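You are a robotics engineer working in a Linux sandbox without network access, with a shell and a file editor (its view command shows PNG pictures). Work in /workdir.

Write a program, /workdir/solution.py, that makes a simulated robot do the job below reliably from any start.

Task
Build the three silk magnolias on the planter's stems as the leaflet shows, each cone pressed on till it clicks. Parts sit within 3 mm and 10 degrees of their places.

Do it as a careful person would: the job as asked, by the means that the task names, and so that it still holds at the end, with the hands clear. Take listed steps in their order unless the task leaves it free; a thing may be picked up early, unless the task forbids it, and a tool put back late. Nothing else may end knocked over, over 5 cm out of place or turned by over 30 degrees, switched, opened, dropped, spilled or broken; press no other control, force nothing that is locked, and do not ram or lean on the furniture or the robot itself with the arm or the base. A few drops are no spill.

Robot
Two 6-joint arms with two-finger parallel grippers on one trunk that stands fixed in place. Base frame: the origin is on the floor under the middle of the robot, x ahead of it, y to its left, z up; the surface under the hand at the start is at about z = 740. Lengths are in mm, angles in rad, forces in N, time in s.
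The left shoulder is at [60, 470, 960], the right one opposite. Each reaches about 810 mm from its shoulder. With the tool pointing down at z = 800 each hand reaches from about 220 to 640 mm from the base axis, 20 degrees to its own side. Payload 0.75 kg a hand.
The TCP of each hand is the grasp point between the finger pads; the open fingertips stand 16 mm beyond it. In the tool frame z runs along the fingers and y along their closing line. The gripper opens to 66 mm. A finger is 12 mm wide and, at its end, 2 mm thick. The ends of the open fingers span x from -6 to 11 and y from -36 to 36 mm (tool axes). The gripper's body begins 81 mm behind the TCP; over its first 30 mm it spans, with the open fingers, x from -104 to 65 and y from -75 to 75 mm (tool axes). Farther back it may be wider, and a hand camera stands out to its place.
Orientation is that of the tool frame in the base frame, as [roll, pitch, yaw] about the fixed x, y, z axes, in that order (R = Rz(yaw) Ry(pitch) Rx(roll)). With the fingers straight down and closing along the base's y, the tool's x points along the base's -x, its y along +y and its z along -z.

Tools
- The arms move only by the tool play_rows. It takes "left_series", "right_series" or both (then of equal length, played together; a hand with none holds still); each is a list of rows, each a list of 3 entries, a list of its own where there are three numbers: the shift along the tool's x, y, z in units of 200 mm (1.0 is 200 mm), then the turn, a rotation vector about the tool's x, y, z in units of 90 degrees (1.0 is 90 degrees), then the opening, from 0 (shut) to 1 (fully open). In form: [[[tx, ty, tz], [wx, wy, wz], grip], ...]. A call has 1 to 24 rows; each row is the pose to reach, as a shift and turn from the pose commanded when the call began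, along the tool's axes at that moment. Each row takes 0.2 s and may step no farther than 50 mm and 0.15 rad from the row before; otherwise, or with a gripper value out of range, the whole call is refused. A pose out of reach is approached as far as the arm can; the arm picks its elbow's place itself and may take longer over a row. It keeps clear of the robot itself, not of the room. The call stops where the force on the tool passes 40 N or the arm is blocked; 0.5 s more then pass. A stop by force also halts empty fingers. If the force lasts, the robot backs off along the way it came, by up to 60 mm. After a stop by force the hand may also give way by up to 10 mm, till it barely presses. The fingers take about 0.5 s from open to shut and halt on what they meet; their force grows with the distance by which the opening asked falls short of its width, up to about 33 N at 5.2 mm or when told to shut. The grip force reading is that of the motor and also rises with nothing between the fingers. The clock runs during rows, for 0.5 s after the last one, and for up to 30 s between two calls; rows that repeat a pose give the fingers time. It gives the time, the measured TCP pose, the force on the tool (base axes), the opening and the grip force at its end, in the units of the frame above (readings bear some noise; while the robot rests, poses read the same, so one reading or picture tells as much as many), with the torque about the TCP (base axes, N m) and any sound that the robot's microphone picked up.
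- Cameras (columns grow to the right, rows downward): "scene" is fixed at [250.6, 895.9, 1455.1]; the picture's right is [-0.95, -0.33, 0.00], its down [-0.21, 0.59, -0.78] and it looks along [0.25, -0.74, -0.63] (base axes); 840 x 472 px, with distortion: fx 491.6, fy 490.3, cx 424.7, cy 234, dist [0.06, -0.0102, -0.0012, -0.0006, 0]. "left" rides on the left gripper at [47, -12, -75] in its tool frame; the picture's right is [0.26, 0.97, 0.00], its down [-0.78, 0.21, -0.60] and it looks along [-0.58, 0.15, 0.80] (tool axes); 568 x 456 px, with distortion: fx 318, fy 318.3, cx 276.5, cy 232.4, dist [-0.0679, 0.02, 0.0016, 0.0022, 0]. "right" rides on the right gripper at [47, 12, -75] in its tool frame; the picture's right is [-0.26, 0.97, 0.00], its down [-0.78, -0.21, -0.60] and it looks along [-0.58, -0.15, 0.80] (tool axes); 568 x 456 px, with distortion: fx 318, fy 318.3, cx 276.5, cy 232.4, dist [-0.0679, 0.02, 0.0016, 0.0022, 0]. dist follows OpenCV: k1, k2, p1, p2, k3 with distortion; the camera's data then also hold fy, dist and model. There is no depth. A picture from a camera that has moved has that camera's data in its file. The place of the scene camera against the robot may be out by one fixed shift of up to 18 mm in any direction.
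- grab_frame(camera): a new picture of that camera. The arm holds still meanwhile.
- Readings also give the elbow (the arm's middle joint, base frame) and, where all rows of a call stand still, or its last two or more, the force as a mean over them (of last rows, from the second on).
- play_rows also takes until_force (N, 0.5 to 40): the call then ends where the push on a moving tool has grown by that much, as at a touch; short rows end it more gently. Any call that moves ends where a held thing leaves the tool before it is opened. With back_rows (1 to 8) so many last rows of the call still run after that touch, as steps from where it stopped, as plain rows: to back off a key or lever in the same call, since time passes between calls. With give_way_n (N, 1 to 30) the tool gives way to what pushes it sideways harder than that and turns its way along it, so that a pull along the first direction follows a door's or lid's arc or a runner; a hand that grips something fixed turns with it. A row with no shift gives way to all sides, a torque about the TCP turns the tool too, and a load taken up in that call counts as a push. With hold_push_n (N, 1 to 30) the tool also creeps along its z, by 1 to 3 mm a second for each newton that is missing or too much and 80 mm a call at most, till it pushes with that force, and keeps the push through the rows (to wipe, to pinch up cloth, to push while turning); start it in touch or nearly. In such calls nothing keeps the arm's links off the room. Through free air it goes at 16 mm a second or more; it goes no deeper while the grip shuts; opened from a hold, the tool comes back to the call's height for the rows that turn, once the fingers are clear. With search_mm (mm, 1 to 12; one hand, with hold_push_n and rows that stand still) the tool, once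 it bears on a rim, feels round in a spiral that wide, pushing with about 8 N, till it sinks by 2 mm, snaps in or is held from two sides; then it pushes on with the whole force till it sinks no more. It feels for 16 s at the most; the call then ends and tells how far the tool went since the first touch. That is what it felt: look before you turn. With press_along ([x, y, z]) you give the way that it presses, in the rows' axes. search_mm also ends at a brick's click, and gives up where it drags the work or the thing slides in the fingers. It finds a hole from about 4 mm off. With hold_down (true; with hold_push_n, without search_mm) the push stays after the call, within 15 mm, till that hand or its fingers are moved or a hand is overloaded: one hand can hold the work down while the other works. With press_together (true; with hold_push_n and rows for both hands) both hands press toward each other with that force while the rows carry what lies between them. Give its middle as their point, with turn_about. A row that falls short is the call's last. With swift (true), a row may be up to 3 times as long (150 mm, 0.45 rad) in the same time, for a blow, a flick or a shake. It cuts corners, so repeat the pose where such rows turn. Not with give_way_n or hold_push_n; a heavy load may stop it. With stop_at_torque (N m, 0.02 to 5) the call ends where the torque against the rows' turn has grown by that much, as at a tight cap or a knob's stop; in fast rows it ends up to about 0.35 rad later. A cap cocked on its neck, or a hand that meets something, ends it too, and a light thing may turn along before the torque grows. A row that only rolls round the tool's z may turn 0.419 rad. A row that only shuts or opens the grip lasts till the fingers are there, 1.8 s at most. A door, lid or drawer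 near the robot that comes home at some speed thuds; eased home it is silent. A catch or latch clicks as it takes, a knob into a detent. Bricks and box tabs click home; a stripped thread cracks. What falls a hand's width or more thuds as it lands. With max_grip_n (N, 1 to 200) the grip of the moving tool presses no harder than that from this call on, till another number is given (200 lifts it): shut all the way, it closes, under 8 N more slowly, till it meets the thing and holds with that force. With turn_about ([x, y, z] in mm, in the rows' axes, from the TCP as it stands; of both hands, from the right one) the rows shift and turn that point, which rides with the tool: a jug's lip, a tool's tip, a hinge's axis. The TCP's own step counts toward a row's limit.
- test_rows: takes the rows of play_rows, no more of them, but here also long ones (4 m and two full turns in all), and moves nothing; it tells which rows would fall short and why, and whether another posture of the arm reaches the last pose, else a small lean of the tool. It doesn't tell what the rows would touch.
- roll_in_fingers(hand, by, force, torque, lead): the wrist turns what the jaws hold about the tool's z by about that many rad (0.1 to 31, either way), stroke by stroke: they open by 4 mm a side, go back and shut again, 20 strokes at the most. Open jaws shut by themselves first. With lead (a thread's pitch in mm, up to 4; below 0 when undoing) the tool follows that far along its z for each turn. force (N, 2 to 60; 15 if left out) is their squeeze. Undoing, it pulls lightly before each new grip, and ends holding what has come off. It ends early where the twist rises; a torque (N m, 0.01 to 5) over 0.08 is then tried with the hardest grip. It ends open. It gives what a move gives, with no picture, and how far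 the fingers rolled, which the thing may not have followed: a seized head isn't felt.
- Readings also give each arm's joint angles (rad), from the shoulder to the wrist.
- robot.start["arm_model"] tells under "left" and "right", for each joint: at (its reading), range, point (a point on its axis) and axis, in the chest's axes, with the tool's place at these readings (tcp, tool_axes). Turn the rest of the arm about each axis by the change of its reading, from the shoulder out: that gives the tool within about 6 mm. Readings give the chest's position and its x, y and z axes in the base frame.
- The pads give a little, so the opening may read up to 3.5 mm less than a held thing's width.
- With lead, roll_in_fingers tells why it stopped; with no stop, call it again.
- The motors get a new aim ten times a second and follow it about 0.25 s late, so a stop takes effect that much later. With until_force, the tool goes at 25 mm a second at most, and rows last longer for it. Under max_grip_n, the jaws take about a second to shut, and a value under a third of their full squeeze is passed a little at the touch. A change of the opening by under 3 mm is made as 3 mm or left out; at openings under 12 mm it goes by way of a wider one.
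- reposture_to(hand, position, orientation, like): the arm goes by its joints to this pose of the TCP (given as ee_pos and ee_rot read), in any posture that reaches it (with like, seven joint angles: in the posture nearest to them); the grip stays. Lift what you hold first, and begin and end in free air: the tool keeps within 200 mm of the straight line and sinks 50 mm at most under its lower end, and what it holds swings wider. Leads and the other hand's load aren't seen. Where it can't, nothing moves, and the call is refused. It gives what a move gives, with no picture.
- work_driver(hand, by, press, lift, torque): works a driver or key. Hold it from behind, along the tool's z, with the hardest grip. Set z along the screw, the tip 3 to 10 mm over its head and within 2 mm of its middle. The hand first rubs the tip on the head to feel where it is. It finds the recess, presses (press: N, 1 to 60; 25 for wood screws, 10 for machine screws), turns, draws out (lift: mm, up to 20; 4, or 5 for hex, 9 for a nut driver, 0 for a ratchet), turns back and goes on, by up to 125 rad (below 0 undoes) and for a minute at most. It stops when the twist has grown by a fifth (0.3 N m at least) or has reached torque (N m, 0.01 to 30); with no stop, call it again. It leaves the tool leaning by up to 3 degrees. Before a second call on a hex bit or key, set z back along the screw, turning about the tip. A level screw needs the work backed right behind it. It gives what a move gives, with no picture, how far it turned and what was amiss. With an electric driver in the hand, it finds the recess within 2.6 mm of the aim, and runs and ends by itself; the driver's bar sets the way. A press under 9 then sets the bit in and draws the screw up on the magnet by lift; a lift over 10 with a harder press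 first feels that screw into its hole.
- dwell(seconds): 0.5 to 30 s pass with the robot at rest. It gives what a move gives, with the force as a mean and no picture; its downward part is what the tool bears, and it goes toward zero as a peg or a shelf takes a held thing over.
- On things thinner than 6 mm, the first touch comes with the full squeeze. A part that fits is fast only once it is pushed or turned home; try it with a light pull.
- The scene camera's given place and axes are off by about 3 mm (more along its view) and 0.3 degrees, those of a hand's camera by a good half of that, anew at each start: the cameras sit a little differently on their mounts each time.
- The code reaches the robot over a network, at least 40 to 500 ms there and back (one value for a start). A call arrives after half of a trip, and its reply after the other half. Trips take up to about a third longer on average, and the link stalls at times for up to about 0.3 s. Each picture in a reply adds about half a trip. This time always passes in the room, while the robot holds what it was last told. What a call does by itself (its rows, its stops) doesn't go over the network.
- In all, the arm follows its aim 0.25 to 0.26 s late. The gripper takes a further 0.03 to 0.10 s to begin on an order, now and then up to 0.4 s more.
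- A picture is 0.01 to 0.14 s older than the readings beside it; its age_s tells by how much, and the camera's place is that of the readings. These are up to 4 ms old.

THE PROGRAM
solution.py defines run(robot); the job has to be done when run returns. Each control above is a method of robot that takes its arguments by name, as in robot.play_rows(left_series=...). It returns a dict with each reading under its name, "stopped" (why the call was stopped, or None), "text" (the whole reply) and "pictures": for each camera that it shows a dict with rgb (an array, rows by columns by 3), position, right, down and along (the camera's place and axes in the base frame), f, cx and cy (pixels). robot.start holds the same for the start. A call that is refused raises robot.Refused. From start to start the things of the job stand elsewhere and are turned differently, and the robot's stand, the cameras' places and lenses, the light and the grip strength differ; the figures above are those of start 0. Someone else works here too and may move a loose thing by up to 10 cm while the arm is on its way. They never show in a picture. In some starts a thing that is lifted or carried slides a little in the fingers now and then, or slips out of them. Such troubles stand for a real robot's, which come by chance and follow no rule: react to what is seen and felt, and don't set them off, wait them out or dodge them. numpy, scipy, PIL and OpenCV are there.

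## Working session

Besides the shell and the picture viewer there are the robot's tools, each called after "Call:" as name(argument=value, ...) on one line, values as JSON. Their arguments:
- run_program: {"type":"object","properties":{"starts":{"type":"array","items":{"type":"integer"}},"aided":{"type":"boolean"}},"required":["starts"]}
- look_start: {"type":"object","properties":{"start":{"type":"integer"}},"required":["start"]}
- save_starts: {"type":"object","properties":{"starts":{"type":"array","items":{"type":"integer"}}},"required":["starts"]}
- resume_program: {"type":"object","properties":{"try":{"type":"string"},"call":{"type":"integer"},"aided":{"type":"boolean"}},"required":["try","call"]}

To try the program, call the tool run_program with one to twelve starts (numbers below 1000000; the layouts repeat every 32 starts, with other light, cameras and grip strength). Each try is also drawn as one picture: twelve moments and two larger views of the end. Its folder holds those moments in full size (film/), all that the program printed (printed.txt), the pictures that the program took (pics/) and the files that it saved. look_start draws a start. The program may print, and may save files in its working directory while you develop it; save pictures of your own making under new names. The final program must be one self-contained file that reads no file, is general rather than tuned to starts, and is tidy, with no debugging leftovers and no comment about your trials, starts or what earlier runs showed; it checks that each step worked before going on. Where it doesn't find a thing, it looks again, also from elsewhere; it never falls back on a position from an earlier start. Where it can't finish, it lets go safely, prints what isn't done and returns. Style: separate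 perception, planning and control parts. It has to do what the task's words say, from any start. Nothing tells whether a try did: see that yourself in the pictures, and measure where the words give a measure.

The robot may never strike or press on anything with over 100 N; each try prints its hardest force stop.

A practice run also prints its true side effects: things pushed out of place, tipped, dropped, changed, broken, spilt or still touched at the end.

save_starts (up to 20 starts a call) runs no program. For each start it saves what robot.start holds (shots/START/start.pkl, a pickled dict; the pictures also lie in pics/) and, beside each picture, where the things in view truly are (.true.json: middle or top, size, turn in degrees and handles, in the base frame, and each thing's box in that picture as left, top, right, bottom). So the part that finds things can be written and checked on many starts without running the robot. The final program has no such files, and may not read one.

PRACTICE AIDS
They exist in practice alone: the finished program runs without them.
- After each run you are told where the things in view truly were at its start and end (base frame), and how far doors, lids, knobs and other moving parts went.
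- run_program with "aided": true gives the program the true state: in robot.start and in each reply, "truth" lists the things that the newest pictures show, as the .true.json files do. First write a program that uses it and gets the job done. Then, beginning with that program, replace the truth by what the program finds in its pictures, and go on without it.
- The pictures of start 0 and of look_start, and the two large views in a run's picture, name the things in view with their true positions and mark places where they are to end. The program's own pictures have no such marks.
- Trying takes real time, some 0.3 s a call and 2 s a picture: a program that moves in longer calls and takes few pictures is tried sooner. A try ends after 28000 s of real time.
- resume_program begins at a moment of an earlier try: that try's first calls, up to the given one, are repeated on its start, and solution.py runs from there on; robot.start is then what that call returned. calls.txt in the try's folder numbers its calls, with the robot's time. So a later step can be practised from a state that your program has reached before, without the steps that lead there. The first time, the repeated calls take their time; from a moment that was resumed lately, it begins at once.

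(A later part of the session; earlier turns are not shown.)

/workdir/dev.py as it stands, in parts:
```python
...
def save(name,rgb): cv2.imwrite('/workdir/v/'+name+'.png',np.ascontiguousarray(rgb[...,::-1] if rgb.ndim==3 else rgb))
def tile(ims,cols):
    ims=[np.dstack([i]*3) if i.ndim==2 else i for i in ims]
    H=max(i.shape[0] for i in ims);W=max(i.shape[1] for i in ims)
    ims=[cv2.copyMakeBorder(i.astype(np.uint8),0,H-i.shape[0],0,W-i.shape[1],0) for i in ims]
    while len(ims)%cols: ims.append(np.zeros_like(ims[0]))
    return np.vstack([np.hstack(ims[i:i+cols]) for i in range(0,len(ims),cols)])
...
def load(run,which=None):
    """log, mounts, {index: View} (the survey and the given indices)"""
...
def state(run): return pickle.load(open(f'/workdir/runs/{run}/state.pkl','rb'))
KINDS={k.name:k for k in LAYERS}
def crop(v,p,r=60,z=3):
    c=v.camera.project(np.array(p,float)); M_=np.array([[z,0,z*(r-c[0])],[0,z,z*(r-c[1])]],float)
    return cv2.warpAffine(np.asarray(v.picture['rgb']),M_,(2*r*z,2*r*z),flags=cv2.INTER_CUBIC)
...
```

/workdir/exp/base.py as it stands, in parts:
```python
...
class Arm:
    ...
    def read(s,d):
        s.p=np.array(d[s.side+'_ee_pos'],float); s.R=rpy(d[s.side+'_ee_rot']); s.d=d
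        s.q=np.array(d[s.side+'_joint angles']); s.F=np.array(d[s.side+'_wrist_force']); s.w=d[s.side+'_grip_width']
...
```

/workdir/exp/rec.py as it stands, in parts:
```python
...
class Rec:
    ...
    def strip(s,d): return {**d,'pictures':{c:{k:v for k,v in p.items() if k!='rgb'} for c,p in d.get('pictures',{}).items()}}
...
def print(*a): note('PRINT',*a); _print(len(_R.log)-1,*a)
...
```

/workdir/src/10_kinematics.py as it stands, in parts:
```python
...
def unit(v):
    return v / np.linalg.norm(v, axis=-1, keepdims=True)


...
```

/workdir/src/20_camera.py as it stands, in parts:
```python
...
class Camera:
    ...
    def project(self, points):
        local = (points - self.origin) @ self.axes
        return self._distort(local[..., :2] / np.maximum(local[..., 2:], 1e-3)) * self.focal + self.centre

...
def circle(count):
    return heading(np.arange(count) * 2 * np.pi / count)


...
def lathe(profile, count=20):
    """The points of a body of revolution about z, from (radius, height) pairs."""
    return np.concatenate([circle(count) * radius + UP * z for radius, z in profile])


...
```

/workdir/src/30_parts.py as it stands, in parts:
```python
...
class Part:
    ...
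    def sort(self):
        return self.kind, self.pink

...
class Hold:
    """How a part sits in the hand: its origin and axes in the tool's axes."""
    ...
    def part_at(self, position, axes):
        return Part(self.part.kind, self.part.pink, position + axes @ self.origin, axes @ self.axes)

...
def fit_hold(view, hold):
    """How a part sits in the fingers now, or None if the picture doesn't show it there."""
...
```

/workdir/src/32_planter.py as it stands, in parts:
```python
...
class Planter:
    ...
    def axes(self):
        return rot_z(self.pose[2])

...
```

```bash
cd /workdir && for s in 0 11 13 21; do echo "== $s"; grep -v "^[0-9]* [0-9]* look" runs/018_start$s/notes.txt | cut -c1-190 | grep -v "Not done"; done
```

```text
== 0
42 69 calibrated 71 [0.09 0.17]
42 69 planter 18 [609.57 126.88   1.69] 1279 0.82 [([612.0, 124.0, 847.0], 97.0, 0)]
42 69 PRINT dev stop
42 69 END
== 11
42 59 calibrated 72 [0.14 0.33]
42 59 planter 18 [525.95  13.61   1.55] 1239 0.86 [([531.0, 17.0, 847.0], -91.0, 0)]
42 59 SHIFT right -1 [-44.54  26.83  -0.  ] [525.95  13.61   1.55] [503.6   38.02   1.37]
45 96   grip 5.5 [ 523.9 -110.1  898.9]
46 97   push 3.5 [ 524.  -110.1  899. ] [4.1, 2.5, 5.1]
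47 98   slid [-1.7  0.  -5.3] [0.6, 1.5, -12.8]
48 99   push 5.5 [ 520.9 -109.7  900.6] [-3.6, -1.7, -15.0]
49 101   push 7.5 [ 521.  -108.8  902.4] [2.9, 3.0, -12.9]
50 102   push 9.5 [ 521.1 -106.9  905.2] [-2.4, -0.3, -14.3]
51 105   slid [ 19.9 -23.9  -1.8] [17.6, 5.9, -7.0]
52 106   slid [ 1.  -3.5  0.1] [-8.8, -7.0, -4.8]
53 108   push 0.0 [ 500.4 -110.8  899. ] [-2.1, -3.1, 4.3]
55 110   shifted [513.4   12.31   1.46]
66 138 planter 4 [513.63  12.54   1.46] 487 0.86 [([519.0, 16.0, 847.0], -96.0, 0)]
67 172 SHIFT right -1 [-51.7    5.62  -0.  ] [513.63  12.54   1.46] [485.6   13.21   1.27]
70 179   grip 5.5 [ 500.6 -110.6  899.1]
71 180   push 3.5 [ 500.5 -110.6  899. ] [-7.9, -5.8, 1.0]
72 181   slid [-1.9  0.7 -4.5] [-4.3, -2.5, -15.7]
73 183   push 5.5 [ 498.1 -109.4  901.7] [-4.1, -2.9, -15.2]
74 184   push 7.5 [ 497.7 -107.7  904.8] [-4.5, -0.7, -15.4]
75 187   slid [ 5.3 -3.5 -5.1] [16.7, 12.9, -9.0]
76 189   slid [ 0.  -0.2  0.7] [7.5, 6.1, -5.2]
77 190   push 0.0 [ 454.2 -108.8  899.7] [9.9, 8.0, -1.5]
79 192   shifted [488.26  10.19   1.29]
89 212 planter 4 [489.25  10.04   1.28] 541 0.85 [([495.0, 13.0, 847.0], -106.0, 0)]
90 230 MOVE cone [623. -37.] right [225. -40.] -> [ 335. -205.] 11.4
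92 235   refind (array([-1.5, -0.8]), '-0') TRUE d[6. 4. 0.] yaw-0 tilt92
95 240   grip 22.4 [622.  -37.1 751.6]
100 253   lower [1.1 0.7 0.7]
103 260 MOVE stamen ring [631. 156.] left [300.  30.] -> [530. 365.] 5.5
105 264   refind (array([-0.5, -0.1]), '0') TRUE d[5. 5. 0.] yaw-112 tilt0
109 269   grip 22.6 [630.3 155.7 749.3]
111 271   hold (array([ 0.7,  0.1, -0.5]), '0.2') w 22.6 TRUE d[ 5.  5. -1.] yaw-112 tilt0
114 278   lower [-1.1  0.3  0.8]
117 286 MOVE cone [ 384. -132.] right [5. 0.] -> [ 425. -280.] 5.9
119 290   refind (array([0.9, 0.3]), '0') TRUE d[6. 2. 0.] yaw1 tilt92
125 297   grip 14.1 [ 382.7 -130.1  746.9]
127 299   hold (array([0.3, 0.2, 0.2]), '-0.0') w 14.1 TRUE d[ 6.  2. -1.] yaw64 tilt92
130 305   lower [-1.4 -0.1 -0.3]
132 308 PRINT dev stop
133 312 END
== 13
42 68 calibrated 68 [0.13 0.21]
42 68 planter 18 [546.74 126.3    1.53] 1236 0.83 [([550.0, 125.0, 847.0], -93.0, 0)]
42 68 SHIFT left 1 [-73.93   3.13   0.  ] [546.74 126.3    1.53] [506.71 132.67   1.8 ]
45 105   grip 5.6 [551.5 249.8 897.7]
46 106   push 3.5 [551.6 249.8 897.7] [-7.7, 1.8, 0.4]
47 108   slid [-2.4 -0.8 -4.3] [-5.6, 0.8, -15.1]
48 110   push 5.5 [549.5 248.4 900.6] [3.1, -2.6, -12.2]
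49 111   push 7.5 [549.8 247.8 901.3] [1.3, -1.9, -13.7]
50 112   push 9.5 [550.5 247.7 901.8] [-3.9, -0.5, -16.7]
51 117   slid [ 0.3 -2.5 -5.2] [16.9, -7.2, -12.9]
52 119   slid [0.6 0.8 0.6] [11.3, -6.0, -7.7]
53 120   push 0.0 [478.7 251.3 898.3] [11.9, -6.2, -3.3]
55 123   shifted [507.39 130.93   1.8 ]
63 137 planter 4 [508.33 131.08   1.81] 549 0.86 [([512.0, 130.0, 847.0], -76.0, 0)]
63 137 MOVE cone [666. 121.] left [245. -35.] -> [560. 350.] 11.4
65 158   refind (array([-0.1,  0.2]), '-3') TRUE d[ 3. -2.  0.] yaw2 tilt92
68 164   grip 23.9 [666.2 120.4 750.8]
72 175   lower [ 1.4  0.2 -0.4]
74 178 MOVE stamen ring [421. 211.] left [170. -10.] -> [350. 155.] 5.3
76 184   refind (array([-0.2,  0.1]), '0') TRUE d[ 4. -1.  0.] yaw-57 tilt0
82 193   grip 22.9 [419.4 210.6 748.1]
84 195   hold (array([ 0.1,  0.2, -4.6]), '-1.6') w 22.9 TRUE d[ 7. -1. -5.] yaw-58 tilt1
85 198 EVENT stopped in row 5 (left hand): the held thing left the tool; the commanded pose is now the measured one None
85 198 PRINT the left arm was stopped: stopped in row 5 (left hand): the held thing left the tool; the commanded pose is now the measured one
107 254 PRINT dev stop
108 261 END
== 21
42 58 calibrated 76 [0.12 0.2 ]
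42 58 planter 18 [535.35  73.45   1.53] 1321 0.89 [([536.0, 74.0, 847.0], -93.0, 0)]
42 58 SHIFT left 1 [-43.91  27.86   0.  ] [535.35  73.45   1.53] [511.2  102.06   1.69]
47 80   grip 5.8 [540.  197.1 898.2]
48 81   push 3.5 [540.  197.1 898.2] [-1.7, 2.6, 0.3]
49 83   slid [-2.9  0.6 -5.8] [-1.1, -0.3, -14.6]
50 84   push 5.5 [537.5 196.5 900.9] [-3.1, 1.9, -15.8]
51 85   push 7.5 [537.4 194.8 903.8] [-4.0, 2.0, -15.6]
52 89   slid [ -4.8 -10.3  -5.5] [15.0, -13.7, -11.3]
53 90   slid [-0.3 -0.2  0.4] [8.7, -6.7, -10.3]
54 91   push 0.0 [490.6 214.4 898.7] [7.9, -5.9, -5.4]
56 94   shifted [508.37  91.86   1.71]
65 111 planter 4 [510.04  91.48   1.72] 569 0.91 [([511.0, 92.0, 847.0], -82.0, 0)]
65 111 SHIFT left 1 [-4.48 29.66  0.  ] [510.04  91.48   1.72] [505.55 121.14   1.72]
68 123   grip 5.8 [491.9 214.2 898.9]
69 124   push 3.5 [491.9 214.2 898.9] [-3.8, 2.7, 1.7]
70 126   slid [-2.8 -0.2 -5.2] [-1.0, 0.7, -16.1]
71 127   push 5.5 [488.4 213.6 900.1] [-0.2, 0.3, -15.2]
72 128   push 7.5 [488.6 213.1 900.7] [-0.1, -0.3, -15.4]
73 129   push 9.5 [489.3 212.1 902.8] [4.0, -4.3, -15.4]
74 130   push 11.5 [490.4 211.9 903.3] [7.0, -6.7, -14.1]
75 133   slid [ -5.2 -12.   -5.5] [14.1, -13.8, -13.8]
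76 134   slid [ 0.5 -0.8  1.4] [-8.3, 5.4, -8.0]
77 135   push 0.0 [483.2 231.6 899.3] [-5.9, 4.8, -2.5]
79 138   shifted [504.   109.31   1.74]
88 156 planter 4 [504.14 109.17   1.74] 556 0.90 [([505.0, 110.0, 847.0], -80.0, 0)]
89 167 SHIFT right -1 [-51.24  -8.84  -0.  ] [504.14 109.17   1.74] [477.01 102.1    1.55]
95 178   grip 5.8 [525.1 -12.5 899.4]
96 179   push 3.5 [524.9 -12.5 899.4] [15.6, 15.9, -2.6]
97 180   slid [-3.2 -0.1 -4.3] [-6.6, -5.0, -15.3]
98 181   push 5.5 [521.  -11.1 903.9] [-3.6, -3.2, -13.7]
99 185   slid [ 4.4 -2.  -5.4] [16.3, 18.7, -7.4]
100 186   slid [ 1.8 -0.2  0.5] [-3.9, -5.4, -3.0]
101 187   push 0.0 [480.5 -23.3 899.6] [-2.7, -3.4, 2.8]
103 190   shifted [480.59 100.11   1.57]
112 208 planter 4 [481.95 100.3    1.56] 566 0.91 [([483.0, 101.0, 847.0], -91.0, 0)]
113 213 PRINT dev stop
113 213 END
```

```bash
cd /workdir && sed -n '/^84 /,$p' runs/018_start13/notes.txt | cut -c1-150 | head -20; export OMP_NUM_THREADS=1; cat > t.py <<'EOF'
exec(open('dev.py').read())
L,M,V=load('018_start13')
ims=[]
for i,v in V.items():
    if i<80: continue
    for t in v.truth or []:
        if 'stamen' in t['name'] and (i==84 and t['centre'][2]>760 or np.linalg.norm(np.array(t['centre'][:2])-[504,-82])<10):
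            print(i,t['centre'],t['tilt'],t['yaw'],t.get('size'))
            ims.append(crop(v,np.array(t['centre'])-[3,-1,0],50,3))
print(L[85][2]['text'][:300], L[85][2]['left_ee_pos'])
save('a',tile(ims[:8],4))
EOF
python3 t.py
```

```text
84 195   hold (array([ 0.1,  0.2, -4.6]), '-1.6') w 22.9 TRUE d[ 7. -1. -5.] yaw-58 tilt1
85 198 EVENT stopped in row 5 (left hand): the held thing left the tool; the commanded pose is now the measured one None
85 198 PRINT the left arm was stopped: stopped in row 5 (left hand): the held thing left the tool; the commanded pose is now the measured one
89 205 look left [ 362.  184. 1078.] missing [('stamen ring', False, 1)]
91 211 look left [ 252.  101. 1078.] missing [('stamen ring', False, 1)]
93 216 look left [ 156.   46. 1076.] missing [('stamen ring', False, 1)]
95 221 look left [ 273.  223. 1077.] missing [('stamen ring', False, 1)]
97 225 look left [ 471.  570. 1135.] missing [('stamen ring', False, 1)]
99 231 look left [ 190.  192. 1075.] missing [('stamen ring', False, 1)]
101 237 look left [ 636.  589. 1077.] missing [('stamen ring', False, 1)]
103 241 look left [ 379.  543. 1077.] missing [('stamen ring', False, 1)]
105 247 look left [ 633.  302. 1077.] missing [('stamen ring', False, 1)]
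107 254 look left [ 180.  -41. 1074.] missing [('stamen ring', False, 1)]
107 254 PRINT dev stop
108 261 PRINT Not done: stem 1 still lacks: leaf pair, wide petal ring, narrow petal ring, stamen ring, cone
108 261 PRINT Not done: stem 3 still lacks: leaf pair, wide petal ring, narrow petal ring, stamen ring, cone
108 261 PRINT Not done: stem 2 still lacks: leaf pair, pink wide petal ring, pink narrow petal ring, stamen ring, cone
108 261 END
84 [430.0, 215.0, 801.0] 1 -57.0 [24.0, 24.0, 10.0]
89 [504.0, -82.0, 751.0] 90 -90.0 [24.0, 24.0, 10.0]
91 [504.0, -82.0, 751.0] 90 -90.0 [24.0, 24.0, 10.0]
93 [504.0, -82.0, 751.0] 90 -90.0 [24.0, 24.0, 10.0]
95 [504.0, -82.0, 751.0] 90 -90.0 [24.0, 24.0, 10.0]
97 [504.0, -82.0, 751.0] 90 -90.0 [24.0, 24.0, 10.0]
99 [504.0, -82.0, 751.0] 90 -90.0 [24.0, 24.0, 10.0]
101 [504.0, -82.0, 751.0] 90 -90.0 [24.0, 24.0, 10.0]
103 [504.0, -82.0, 751.0] 90 -90.0 [24.0, 24.0, 10.0]
105 [504.0, -82.0, 751.0] 90 -90.0 [24.0, 24.0, 10.0]
107 [504.0, -82.0, 751.0] 90 -90.0 [24.0, 24.0, 10.0]
t: 198.1
left_ee_pos: [352.4, 152.9, 809.5]
left_ee_rot: [-3.126, 0.204, 2.309]
left_wrist_force: [0.5, 0.0, 0.2]
left_ft_torque: [-0.02, 0.06, 0.06]
left_grip_width: 0.0
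left_finger_force: 25.7
left_joint angles: [0.817, 0.407, 0.0, 1.923, 0.031, 0.609, -0.04]
left_elbow: [179.0, 342.9, 1211.9]
rig [352.4, 152.9, 809.5]
```

View /workdir/v/a.png

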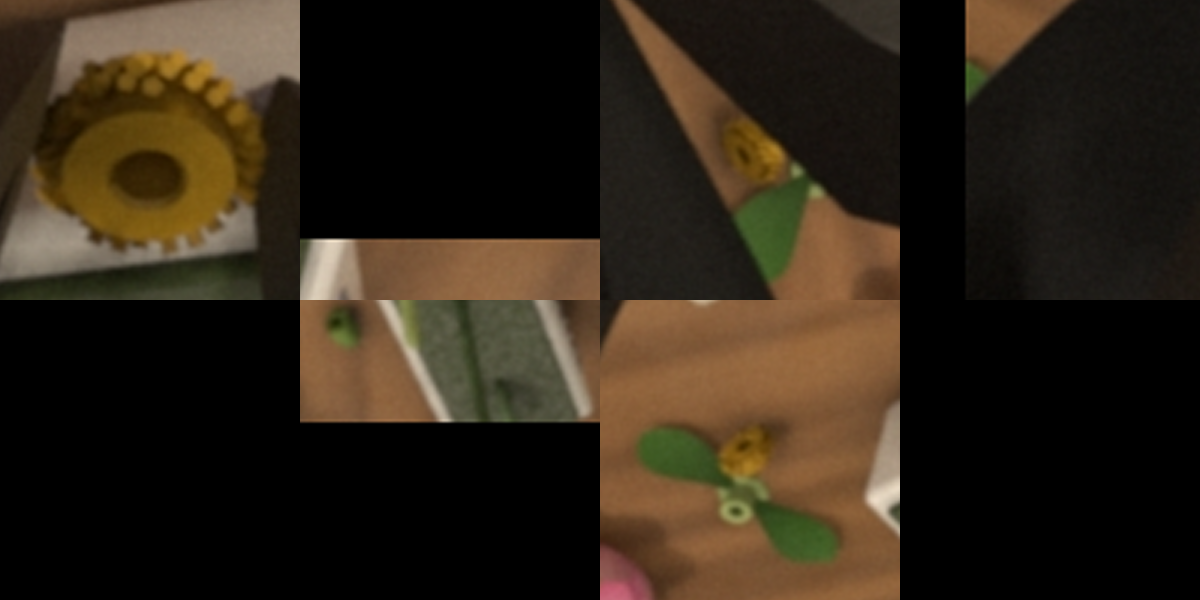

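```bash
cd /workdir && cat > slides.py <<'EOF'
import re,glob,sys,collections
import numpy as np
N=collections.Counter()
for f in sorted(sum([glob.glob(f'runs/{g}/notes.txt') for g in sys.argv[1:]],[])):
    for l in open(f):
        if ' MOVE ' in l: mv=l.strip(); k=0; N[re.search(r'MOVE (?:pink )?(\w+)',l).group(1)]+=1
        m=re.search(r"hold \(array\(\[(.*?)\]\), '(.*?)'\) w (\S+) (.*)",l)
        if m:
            d=np.array(eval('['+m.group(1)+']')); k+=1
            if np.linalg.norm(d)>2.8 or abs(float(m.group(2)))>6: print(f.split('/')[1],l.split()[0],mv.split('MOVE')[1][:70],'#%d'%k,d,m.group(2),m.group(3),m.group(4)[:50])
        if 'left the tool' in l and 'EVENT' in l or 'slipped' in l: print(f.split('/')[1],l.split()[0],'   LEFT',mv.split('MOVE')[1][:70])
print(N)
EOF
python3 slides.py '01[5678]*'
```

```text
015_start21 672  cone [ 545. -110.] right [185. -15.] -> [ 455. -190.] 8.5 #1 [-4.4  0.2 -0.4] 0.3 14.0 TRUE d[-1.  1. -1.] yaw-78 tilt94
015_start21 692  cone [ 455. -187.] right [  0. -40.] -> -1 2.9 #1 [-3.8  0.3  4. ] -8.9 13.7 TRUE d[-6.  0.  2.] yaw-79 tilt94
015_start21 695  cone [ 455. -187.] right [  0. -40.] -> -1 2.9 #2 [-1.1 -1.1  3.1] 7.4 13.7 TRUE d[-5.  2.  7.] yaw23 tilt8
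015_start21 704  cone [ 455. -187.] right [  0. -40.] -> -1 2.9 #3 [-2.1  0.3  2.7] -11.0 13.7 TRUE d[-5.  2. 10.] yaw-158 tilt3
015_start21 786  cone [ 463. -152.] right [  0. -45.] -> -1 5.0 #4 [-2.1 -0.4  5.1] -6.3 13.7 TRUE d[-2.  1.  5.] yaw-109 tilt2
015_start21 806  cone [ 463. -152.] right [  0. -45.] -> -1 5.0 #6 [ 1.2  0.2 -2.9] 2.8 13.7 TRUE d[-1.  1.  1.] yaw69 tilt5
015_start21 816  cone [ 463. -152.] right [  0. -45.] -> -1 5.0 #7 [-1.1 -0.2  2.9] -2.1 13.7 TRUE d[-2.  1.  5.] yaw-112 tilt2
015_start21 826  cone [ 463. -152.] right [  0. -45.] -> -1 5.0 #8 [ 1.1  0.2 -2.8] 2.5 13.7 TRUE d[-0.  0.  1.] yaw67 tilt4
015_start21 891  cone [ 469. -172.] right [  0. -40.] -> -1 3.0 #5 [-1.5 -0.2  3.4] -2.9 13.7 TRUE d[-3.  1.  5.] yaw-117 tilt2
015_start21 950  cone [ 410. -202.] right [  0. -40.] -> -1 2.7 #2 [-2.5 -0.3  5. ] -6.3 13.7 TRUE d[-2.  1.  5.] yaw-111 tilt2
015_start21 1130  cone [ 365. -203.] right [  0. -40.] -> -1 2.6 #2 [-2.7 -0.3  5.2] -6.2 13.7 TRUE d[-2.  1.  5.] yaw-116 tilt2
015_start21 1187  cone [ 394. -203.] right [  0. -40.] -> -1 2.6 #3 [-1.3 -0.3  3.1] 3.8 13.7 TRUE d[-1.  2.  5.] yaw73 tilt5
015_start21 1225  cone [ 715. -190.] right [180. -50.] -> [ 350. -115.] 21.8 #1 [-4.3 -0.1 -3.2] -9.0 13.7 TRUE d[-5. -1.  0.] yaw93 tilt85
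015_start21 1270  cone [410. 335.] left [  0. -40.] -> 1 3.1 #2 [ 2.  -0.1 -3.7] 1.7 13.7 TRUE d[ 1. -2. -4.] yaw-26 tilt2
015_start21 1290  cone [410. 335.] left [  0. -40.] -> 1 3.1 #4 [-2.  -0.1  4.5] -8.4 13.3 TRUE d[1. 1. 1.] yaw158 tilt4
015_start21 1420  cone [ 473. -188.] right [  0. -40.] -> 0 2.9 #7 [ 0.8  0.1 -1.4] 8.3 13.0 TRUE d[ 2.  1. -1.] yaw-64 tilt13
015_start25 747    LEFT  stamen ring [ 353. -201.] right [180.  25.] -> -1 0.5
015_start7 76  cone [460. -99.] right [175.  -5.] -> [ 545. -250.] 5.0 #1 [ 3.4 -0.1  0.4] -0.4 14.6 TRUE d[ 6. -1.  0.] yaw-67 tilt92
015_start7 696  cone [ 460. -248.] right [  0. -35.] -> -1 5.1 #2 [-1.  -0.3  2.9] -2.5 14.7 TRUE d[3. 0. 3.] yaw177 tilt3
015_start7 764  cone [ 562. -233.] right [  0. -40.] -> 0 3.0 #2 [ 1.1 -0.3 -0.2] 8.2 13.9 TRUE d[ 6. -2. -1.] yaw19 tilt1
016_start1 403  pink narrow petal ring [ 548. -295.] right [275.  40.] -> 0 3.2 #1 [ 0.6  0.1 -1.4] 7.1 12.0 TRUE d[-3. -2.  9.] yaw-2 tilt6
016_start25 358  stamen ring [335. -85.] right [295.  25.] -> -1 0.7 #2 [-2.   0.   6.4] 3.1 20.8 TRUE d[ 3.  1. -1.] yaw92 tilt2
016_start9 234  narrow petal ring [ 342. -233.] right [210.  25.] -> -1 0.4 #1 [ 0.7  0.2 -0.4] 7.1 13.0 TRUE d[-1.  4. 10.] yaw0 tilt4
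017_start1 182  pink wide petal ring [337. 182.] left [155.  30.] -> 0 1.1 #3 [ 0.4 -0.3 -2.7] -10.2 12.0 TRUE d[-3. -2.  4.] yaw-0 tilt1
017_start1 226  pink wide petal ring [364. 334.] left [155.  30.] -> 0 1.1 #2 [-2.9 -0.1  4.9] 1.1 11.8 TRUE d[-3. -1.  5.] yaw-2 tilt1
017_start1 239  pink wide petal ring [364. 334.] left [155.  30.] -> 0 1.1 #3 [-1.3  0.1 -0.1] -12.0 11.8 TRUE d[-3. -1.  6.] yaw-1 tilt14
017_start1 319  pink narrow petal ring [ 565. -435.] right [275.  40.] -> 0 3.7 #1 [ 1.1  0.9 -3.1] 1.3 12.0 TRUE d[-2. -4.  8.] yaw-3 tilt5
017_start1 339  pink narrow petal ring [ 547. -295.] right [240.  40.] -> 0 3.9 #1 [ 0.5  0.6 -0.8] 8.7 12.6 TRUE d[-4. -2. 11.] yaw-2 tilt6
017_start1 354  pink narrow petal ring [ 549. -295.] right [95. 40.] -> 0 3.6 #1 [ 0.3  0.9 -3.2] 8.0 12.0 TRUE d[-4. -1.  8.] yaw1 tilt8
017_start1 394  pink narrow petal ring [ 547. -294.] right [95. 40.] -> 0 3.6 #1 [ 0.9  0.9 -3. ] 8.5 11.9 TRUE d[-3. -4.  8.] yaw-1 tilt9
017_start11 151  stamen ring [631. 155.] left [110. -35.] -> [530. 365.] 6.2 #1 [-0.  -0.1 -3.7] -1.7 22.8 TRUE d[ 6.  1. -3.] yaw-112 tilt1
017_start11 169  leaf pair [ 613. -369.] right [335.  25.] -> -1 0.6 #1 [ 4.1 -0.  -0.8] 0.8 12.2 TRUE d[ 8.  5. -1.] yaw-2 tilt3
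017_start11 171  leaf pair [ 613. -369.] right [335.  25.] -> -1 0.6 #2 [-0.2  0.1 -1.6] -8.9 12.2 TRUE d[ 6.  4. -2.] yaw0 tilt2
017_start2 251    LEFT  leaf pair [ 471. -310.] right [200.  25.] -> -1 0.6
017_start21 227  wide petal ring [542. 437.] left [230.  25.] -> 1 0.6 #2 [ 2.  -0.3 -2.1] 8.2 12.6 TRUE d[2. 0. 5.] yaw-0 tilt7
017_start21 279  narrow petal ring [ 372. -129.] left [185. -45.] -> [455. 395.] 8.8 #1 [-0.6  0.3 -3. ] -7.1 13.0 TRUE d[-2.  0.  9.] yaw-2 tilt8
017_start26 101  leaf pair [506. 309.] left [ 50. -15.] -> [380. 320.] 4.8 #1 [ 1.   0.1 -4. ] 1.4 13.0 TRUE d[ 2. -2. -3.] yaw-1 tilt0
017_start26 361  pink wide petal ring [307. 212.] left [140.  25.] -> 0 0.4 #2 [-1.2  0.2  5.9] 8.3 12.1 TRUE d[ 3. -2.  4.] yaw-1 tilt2
017_start6 401  pink narrow petal ring [ 501. -175.] right [270.  40.] -> 0 4.0 #1 [ 0.8  0.8 -2.7] 0.2 12.0 TRUE d[-1.  2.  8.] yaw-5 tilt5
017_start7 131  leaf pair [ 578. -205.] right [55. 40.] -> 0 4.2 #1 [ 1.4  0.4 -2.7] -0.4 12.5 TRUE d[ 4. -1. -2.] yaw-1 tilt1
018_start13 84  stamen ring [421. 211.] left [170. -10.] -> [350. 155.] 5.3 #1 [ 0.1  0.2 -4.6] -1.6 22.9 TRUE d[ 7. -1. -5.] yaw-58 tilt1
018_start13 85    LEFT  stamen ring [421. 211.] left [170. -10.] -> [350. 155.] 5.3
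Counter({'cone': 101, 'narrow': 93, 'stamen': 81, 'leaf': 61, 'wide': 61})
```

```bash
cd /workdir && export OMP_NUM_THREADS=1; cat > t.py <<'EOF'
exec(open('dev.py').read())
ims=[]
L,M,V=load('015_start25',range(747,2000))
c=[]
for i,v in V.items():
    for t in v.truth or []:
        if 'stamen' in t['name'] and t['tilt']>100:
            p=np.array(t['centre']); d=np.linalg.norm(v.camera.origin-p); px=v.camera.project(p)
            if 20<px[0]<548 and 20<px[1]<436: c.append((d,i,t))
c.sort(key=lambda x:x[0])
for d,i,t in c[:4]:
    print(i,d,t['centre'],t['tilt']); r=int(318*22/d); ims.append(cv2.resize(crop(V[i],t['centre'],r,8),(300,300)))
L,M,V=load('018_start11')
c=[]
for i,v in V.items():
    for t in v.truth or []:
        if 'stamen' in t['name']:
            p=np.array(t['centre'])-[5,4,0]; d=np.linalg.norm(v.camera.origin-p); px=v.camera.project(p)
            if 20<px[0]<548 and 20<px[1]<436: c.append((d,i,p))
c.sort(key=lambda x:x[0])
for d,i,p in c[:4]:
    print(i,d); r=int(318*22/d); ims.append(cv2.resize(crop(V[i],p,r,8),(300,300)))
save('a',np.clip(tile(ims,4)*1.4,0,255).astype(np.uint8))
EOF
python3 t.py
```

```text
978 100.74928207908427 [446.0, -211.0, 804.0] 179
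938 101.8326042954678 [545.0, -110.0, 802.0] 179
1067 102.65851086592316 [418.0, -226.0, 802.0] 179
941 102.6974121295097 [468.0, 31.0, 984.0] 179
111 100.53283555798002
105 157.0412448753432
105 250.01242851258124
111 250.77429674718869
```

View /workdir/v/a.png

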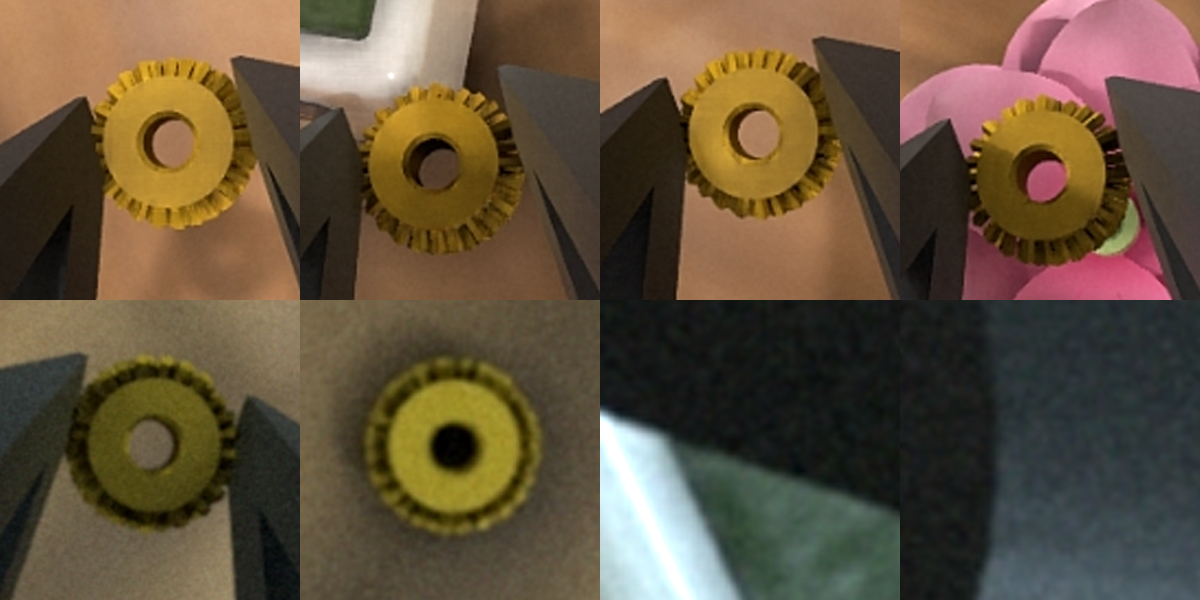

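```bash
cd /workdir && export OMP_NUM_THREADS=1; cat > t.py <<'EOF'
exec(open('dev.py').read())
ims=[]
L,M,V=load('017_start11',range(140,152))
for i in V:
    if i<100: continue
    v=V[i]
    for t in v.truth or []:
        if 'stamen' in t['name']:
            p=np.array(t['centre'])-[5,4,0]; d=np.linalg.norm(v.camera.origin-p)
            if d<170:
                print(i,d,p,unit(v.camera.origin-p)); r=int(318*18/d); ims.append(cv2.resize(crop(v,p,r,8),(500,500)))
save('a',np.clip(tile(ims,2)*1.6,0,255).astype(np.uint8))
EOF
python3 t.py; sed -n 1,400p src/20_camera.py | sed -n '/^class View/,$p'
```

```text
143 133.35349135843668 [630. 156. 745.] [-0.28  0.58  0.76]
151 97.66963339791658 [631. 154. 799.] [-0.39  0.78  0.49]
class View:
    """A picture of a hand camera."""

    # The corners of one finger in tool axes, with y counted from its inner face.
    FINGER = np.array([[7, 0, 16.5], [-6.5, 0, 16.5], [7, 3, 16.5], [-22.5, 7, -59], [16, 4, -30],
                       [26, 8, -45], [-17.5, 53, -60], [18, 34, -36], [22, 48, -60]])

    def __init__(self, picture, mount, opening):
        self.picture, self.mount = picture, mount
        self.image = cv2.GaussianBlur(np.asarray(picture["rgb"], np.float32), (0, 0), 0.6)
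        self.locate()
        fingers = np.zeros(self.image.shape[:2], np.uint8)
        own = Camera(picture, mount.place, mount.axes)
        for sign in (1, -1):
            corners = own.project((self.FINGER + [0, opening / 2, 0]) * [1, sign, 1])
            cv2.fillConvexPoly(fingers, cv2.convexHull(corners.astype(np.int32)), 1)
        near = cv2.dilate(fingers, np.ones((13, 13), np.uint8)) > 0
        dark = near & (self.image.max(2) < 70) & (np.ptp(self.image, axis=2) < 14) & (opening > 30)
        covered = cv2.erode(fingers, np.ones((9, 9), np.uint8)) | dark
        self.image[cv2.dilate(covered, np.ones((3, 3), np.uint8)) > 0] = np.nan

    def locate(self):
        """Works out the camera's pose under the present calibration."""
        self.reading = self.mount.reading_of(self.picture)
        self.hand = self.mount.chain.forward(self.reading + self.mount.offsets)
        self.camera = Camera(self.picture, *self.mount.camera_pose(self.reading))

    def rgb_at(self, pixels):
        """The colours at pixels (..., 2); NaN outside the picture and on the fingers."""
        flat = pixels.reshape(-1, 2).astype(np.float32)
        rows = np.resize(flat, (len(flat) // 256 + 1, 256, 2))
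        out = cv2.remap(self.image, rows, None, cv2.INTER_LINEAR,
                        borderMode=cv2.BORDER_CONSTANT, borderValue=(np.nan,) * 3)
        return out.reshape(-1, 3)[:len(flat)].reshape(pixels.shape[:-1] + (3,))

    def tints(self, points):
        """Light, redness and blueness (three arrays) where points (..., 3) show."""
        return np.moveaxis(to_tints(self.rgb_at(self.camera.project(points))) - self.mount.cast, -1, 0)

    def scale(self, point):
        """Pixels per mm at a point."""
        return self.camera.focal[0] / np.linalg.norm(point - self.camera.origin)


def to_tints(rgb):
    logs = np.log(rgb + 6)
    return np.stack([logs[..., 1], logs[..., 0] - logs[..., 1], logs[..., 2] - logs[..., 1]], -1)


WOOD = np.array([0.29, -0.39])      # redness and blueness of the table under neutral light


def balance_colours(mount, views):
    """Takes the camera's colour cast from the table, the commonest colour in its pictures."""
    tints = np.concatenate([to_tints(view.image[::3, ::3]).reshape(-1, 3) for view in views])
    tints = tints[tints[:, 0] > 3.9, 1:]
    centre = WOOD
    for reach in (0.2, 0.14, 0.1, 0.07, 0.07):
        centre = np.median(tints[np.linalg.norm(tints - centre, axis=1) < reach], axis=0)
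    mount.cast[1:] = centre - WOOD


def is_wood(tints):
    return (abs(tints[1] - WOOD[0]) < 0.11) & (abs(tints[2] - WOOD[1] + 0.02) < 0.17)


def is_green(tints):
    return (tints[1] < 0.04) & (tints[1] + tints[2] < -0.42)


def is_leaf(tints):
    return is_green(tints) & (tints[1] < -0.25)


def is_cream(tints):
    return (abs(tints[1] - 0.055) < 0.115) & (tints[2] > -0.5) & (tints[2] < -0.085) & (tints[0] > 4.1)


def is_pink(tints):
    return (tints[1] > 0.2) & (tints[2] > -0.14)


def is_yellow(tints):
    return (tints[1] > 0.08) & (tints[1] < 0.42) & (tints[2] < -0.68)


def darkness(rgb):
    return -rgb.mean(-1)


def greenness(rgb):
    return to_tints(rgb) @ [0, -40, -12]


def blueness(rgb):
    return to_tints(rgb) @ [0, -20, 20]


def circle(count):
    return heading(np.arange(count) * 2 * np.pi / count)


def level_grid(low, high, step, z):
    xs, ys = np.arange(low[0], high[0], step), np.arange(low[1], high[1], step)
    return np.stack(np.meshgrid(xs, ys, [z], indexing="ij"), -1)[:, :, 0]


def lathe(profile, count=20):
    """The points of a body of revolution about z, from (radius, height) pairs."""
    return np.concatenate([circle(count) * radius + UP * z for radius, z in profile])


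@dataclass
class Outline:
    """A convex body to be matched with edges in pictures."""
    cloud: np.ndarray
    contrast: object = None         # colours -> a value that is higher inside; None for any edge
    shown: object = None            # (view, points) -> which of the points can be seen


def trace_outline(view, outline, reach, spacing):
    """Seeks edges across a body's outline.

    Returns how to blend the cloud's points into the places that were tried, the outline's
    normals there, the edges' offsets in pixels and their strengths (0 if none, NaN if hidden)."""
    pixels = view.camera.project(outline.cloud)
    hull = cv2.convexHull(pixels.astype(np.float32), returnPoints=False)[:, 0]
    after = np.roll(hull, -1)
    sides = pixels[after] - pixels[hull]
    lengths = np.linalg.norm(sides, axis=1) + 1e-9
    ends = np.cumsum(lengths)
    count = int(np.clip(ends[-1] / spacing, 24, 160))
    along = (np.arange(count) + 0.5) * ends[-1] / count
    side = np.searchsorted(ends, along)
    share = 1 - (ends[side] - along) / lengths[side]
    blend = np.zeros((count, len(pixels)))
    blend[np.arange(count), hull[side]] += 1 - share
    blend[np.arange(count), after[side]] += share
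    points = blend @ outline.cloud
    normals = (sides / lengths[:, None])[side] @ [[0, -1], [1, 0]]
    steps = np.arange(-reach - 1, reach + 1.01, 0.5)
    rgb = view.rgb_at(view.camera.project(points)[:, None] + normals[:, None] * steps[:, None])
    if outline.contrast is None:
        drop = np.linalg.norm(rgb[:, :-2] - rgb[:, 2:], axis=2)
    else:
        drop = outline.contrast(rgb[:, :-2]) - outline.contrast(rgb[:, 2:])
    hidden = np.isnan(drop).any(1)
    if outline.shown is not None:
        hidden |= ~outline.shown(view, points)
    drop, steps = np.nan_to_num(drop), steps[1:-1]
    best = np.argmax(drop[:, 1:-1] * np.exp(-0.3 * (steps[1:-1] / reach) ** 2), axis=1) + 1
    low, top, high = (drop[np.arange(count), best + k] for k in (-1, 0, 1))
    offsets = steps[best] + 0.25 * np.clip((low - high) / np.minimum(low + high - 2 * top, -1e-6), -1, 1)
    strengths = np.where((top >= low) & (top >= high), np.maximum(top, 0), 0)
    return blend, normals, offsets, np.where(hidden, np.nan, strengths)


@dataclass
class Fit:
    values: np.ndarray
    found: float            # how many of the places tried have an edge on the outline
    tried: int

    @property
    def share(self):
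        return self.found / max(self.tried, 1)


def fit_outlines(views, model, guess, leeway, reaches=(3, 2, 2), spacing=3.0, edge=6.0):
    """Adjusts the values of model(values) -> [Outline] till the outlines lie on edges."""
    values, leeway = np.array(guess, float), np.array(leeway, float)
    for reach in reaches:
        outlines = model(values)
        nudged = [model(values + step) for step in np.diag(leeway * 1e-3)]
        slopes, offsets, strengths = [], [], []
        for view in views:
            for k, outline in enumerate(outlines):
                blend, normals, offset, strength = trace_outline(view, outline, reach, spacing)
                clouds = np.array([outline.cloud] + [other[k].cloud for other in nudged])
                moved = (view.camera.project(blend @ clouds) * normals).sum(2)
                slopes.append((moved[1:] - moved[0]).T * 1e3)
                offsets.append(offset)
                strengths.append(strength)
        slopes, offsets, strengths = map(np.concatenate, (slopes, offsets, strengths))
        trust = np.nan_to_num(strengths ** 2 / (strengths ** 2 + edge ** 2))
        step = np.zeros(len(values))
        for tolerance in (reach / 2, reach / 4, 0.5, 0.5):
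            weights = trust / (1 + ((offsets - slopes @ step) / tolerance) ** 2) ** 1.5
            normal = (slopes.T * weights) @ slopes + np.eye(len(values))
            step = np.linalg.solve(normal, (slopes.T * weights) @ offsets + (guess - values) / leeway)
        values = values + step * leeway
    on_edge = (abs(offsets - slopes @ step) < 1) & (strengths > edge)
    return Fit(values, on_edge.sum(), np.isfinite(strengths).sum())
```

View /workdir/v/a.png

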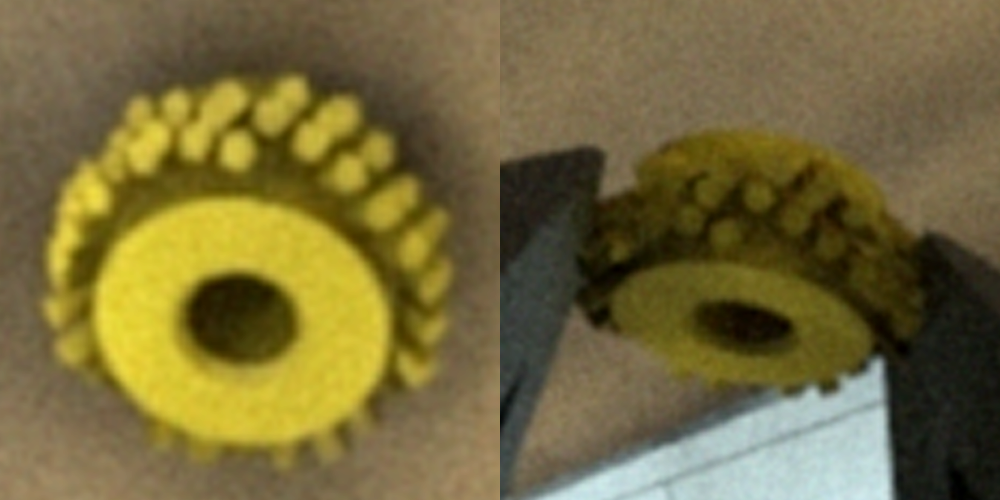

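```bash
cd /workdir && export OMP_NUM_THREADS=1; cat > t.py <<'EOF'
exec(open('dev.py').read())
ims=[]
for run,idx in (('017_start26',[101]),('017_start21',[279]),('017_start1',[182,339])):
  L,M,V=load(run,idx); S,H=state(run)
  for i in idx:
    v=V[i]; k,pk,o,a=H[i]; h=Hold(Part(KINDS[k],pk,None,None),o,a); h2=fit_hold(v,h) 
    p=(h if i in(101,279,182) else h2).part_at(*v.hand); r=75
    im=np.clip(crop(v,p.middle,r,4)*1.4,0,255).astype(np.uint8); c=v.camera.project(p.middle)
    for rr,z in((7,12),(12,0),(12,3)):
        for q in v.camera.project(p.origin+lathe([(rr,z)],36)@p.axes.T): cv2.circle(im,tuple(((q-c+r)*4).astype(int)),1,(255,0,0) if z!=3 else (0,0,255),-1)
    ims.append(im)
save('a',tile(ims,2))
EOF
python3 t.py
```

```text
(no output)
```

View /workdir/v/a.png

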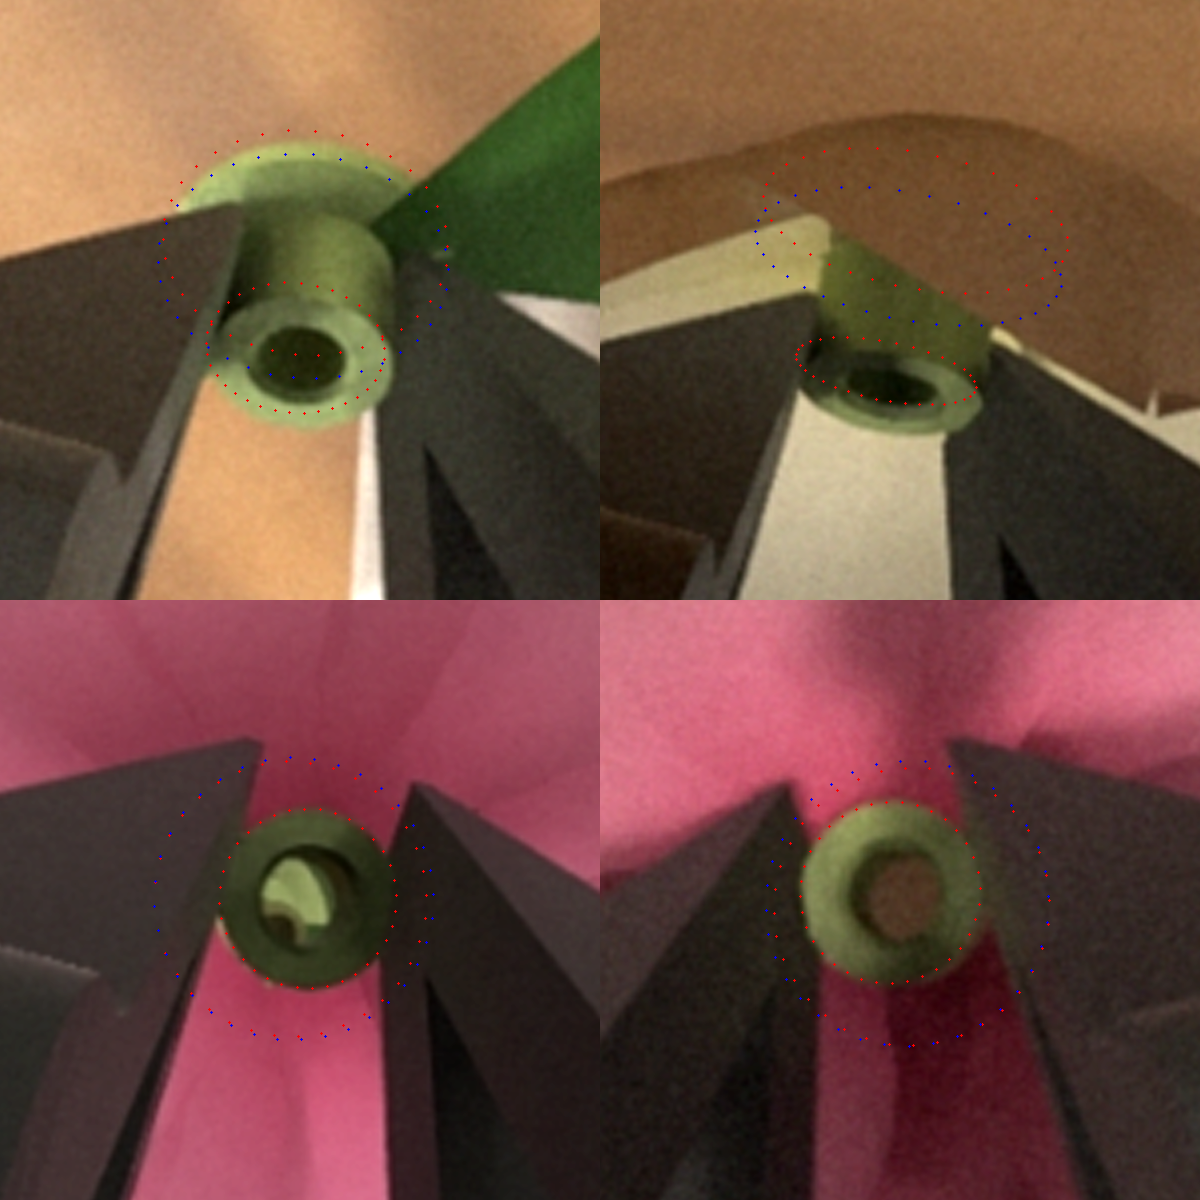

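```bash
cd /workdir && cat > spins.py <<'EOF'
import re,glob,sys,pickle,numpy as np
for d in sorted(sum([glob.glob(f'runs/{g}') for g in sys.argv[1:]],[])):
    L=pickle.load(open(d+'/log.pkl','rb')); notes=[(int(l.split()[0]),l.strip()) for l in open(d+'/notes.txt') if l[0].isdigit()]
    pl=None; last={}
    for i,(n,k,r) in enumerate(L):
        if n!='grab_frame' or not r.get('truth'): continue
        for t in r['truth']:
            if t['name']=='stem planter': pl=t
        if not pl: continue
        a=np.radians(pl['yaw']); ax=np.array([np.cos(a),np.sin(a)])
        for t in r['truth']:
            h={'leaf pair':861,'wide petal ring':878,'narrow petal ring':895}.get(t['name'])
            if not h: continue
            for s in (-1,0,1):
                if np.linalg.norm(np.array(t['centre'][:2])-pl['centre'][:2]-124*s*ax)<4 and abs(t['centre'][2]-h-45*(s==0))<2.5:
                    p=180 if h==861 else 60; e=(t['yaw']-pl['yaw']+p/2)%p-p/2; key=(t['name'][:4],s)
                    if key in last and abs(e-last[key][1])>2.5:
                        j=last[key][0]; mv=[l for q,l in notes if q<=i and ('MOVE' in l or 'SHIFT' in l)][-1]
                        print(d[5:],key,'%d..%d'%(j,i),'%.0f->%.0f'%(last[key][1],e),mv.split('MOVE')[-1][:60])
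                    last[key]=(i,e)
    print(d[5:],'END',{k[0][0]+str(k[1]):int(v[1]) for k,v in last.items()})
EOF
python3 spins.py '017*'
```

```text
017_start1 ('leaf', 0) 107..182 -2->-8  pink wide petal ring [337. 182.] left [155.  30.] -> 0 1.1
017_start1 ('narr', 1) 271..273 -1->3  narrow petal ring [ 451. -380.] right [185.  25.] -> -1 0.4
017_start1 END {'l1': 3, 'l-1': -4, 'l0': -8, 'w-1': 1, 'w1': 4, 'w0': 0, 'n1': 3, 'n-1': 0, 'n0': -1}
017_start11 ('leaf', 1) 203..207 0->-28  leaf pair [521. 234.] left [260.  25.] -> 1 0.6
017_start11 ('leaf', 0) 443..447 0->-4  wide petal ring [399. 335.] left [185.  25.] -> 1 0.5
017_start11 END {'l1': -28, 'l-1': -1, 'l0': -3, 'w-1': 0, 'w1': 0, 'w0': 0, 'n1': -4, 'n-1': 1, 'n0': -1}
017_start13 ('leaf', 0) 265..271 6->-1  leaf pair [380.  51.] left [260.  25.] -> 0 0.6
017_start13 END {'l-1': 0, 'l1': 1, 'l0': 0, 'w-1': 1, 'w1': 1, 'w0': 0, 'n-1': -1, 'n1': 0, 'n0': -1}
017_start2 ('wide', 0) 581..588 2->-1  cone [470. 321.] left [  0. -40.] -> 1 2.9
017_start2 ('narr', 0) 581..588 0->-3  cone [470. 321.] left [  0. -40.] -> 1 2.9
017_start2 END {'l1': -3, 'l-1': -2, 'l0': -1, 'w-1': -1, 'w1': 0, 'w0': -1, 'n-1': 0, 'n1': -2, 'n0': -3}
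017_start21 ('narr', 1) 264..266 -2->1  narrow petal ring [ 327. -276.] right [195.  25.] -> -1 0.4
017_start21 END {'l1': 2, 'l-1': -1, 'w1': 3, 'w-1': -3, 'n1': -1, 'n-1': 2}
017_start26 ('narr', 0) 504..508 1->4  stamen ring [298.   3.] left [220.  25.] -> 1 0.7
017_start26 END {'l1': -1, 'l-1': 0, 'l0': 0, 'w1': -1, 'w-1': 0, 'w0': 0, 'n1': 0, 'n-1': 0, 'n0': 2}
017_start6 END {'l-1': 0, 'l1': -2, 'l0': 0, 'w1': -3, 'w-1': 0, 'w0': 1, 'n-1': 0, 'n1': -2, 'n0': -3}
017_start7 END {'l1': 1, 'l-1': 1, 'l0': 0, 'w1': 0, 'w-1': 2, 'w0': -2, 'n1': 3, 'n-1': -2, 'n0': 1}
```

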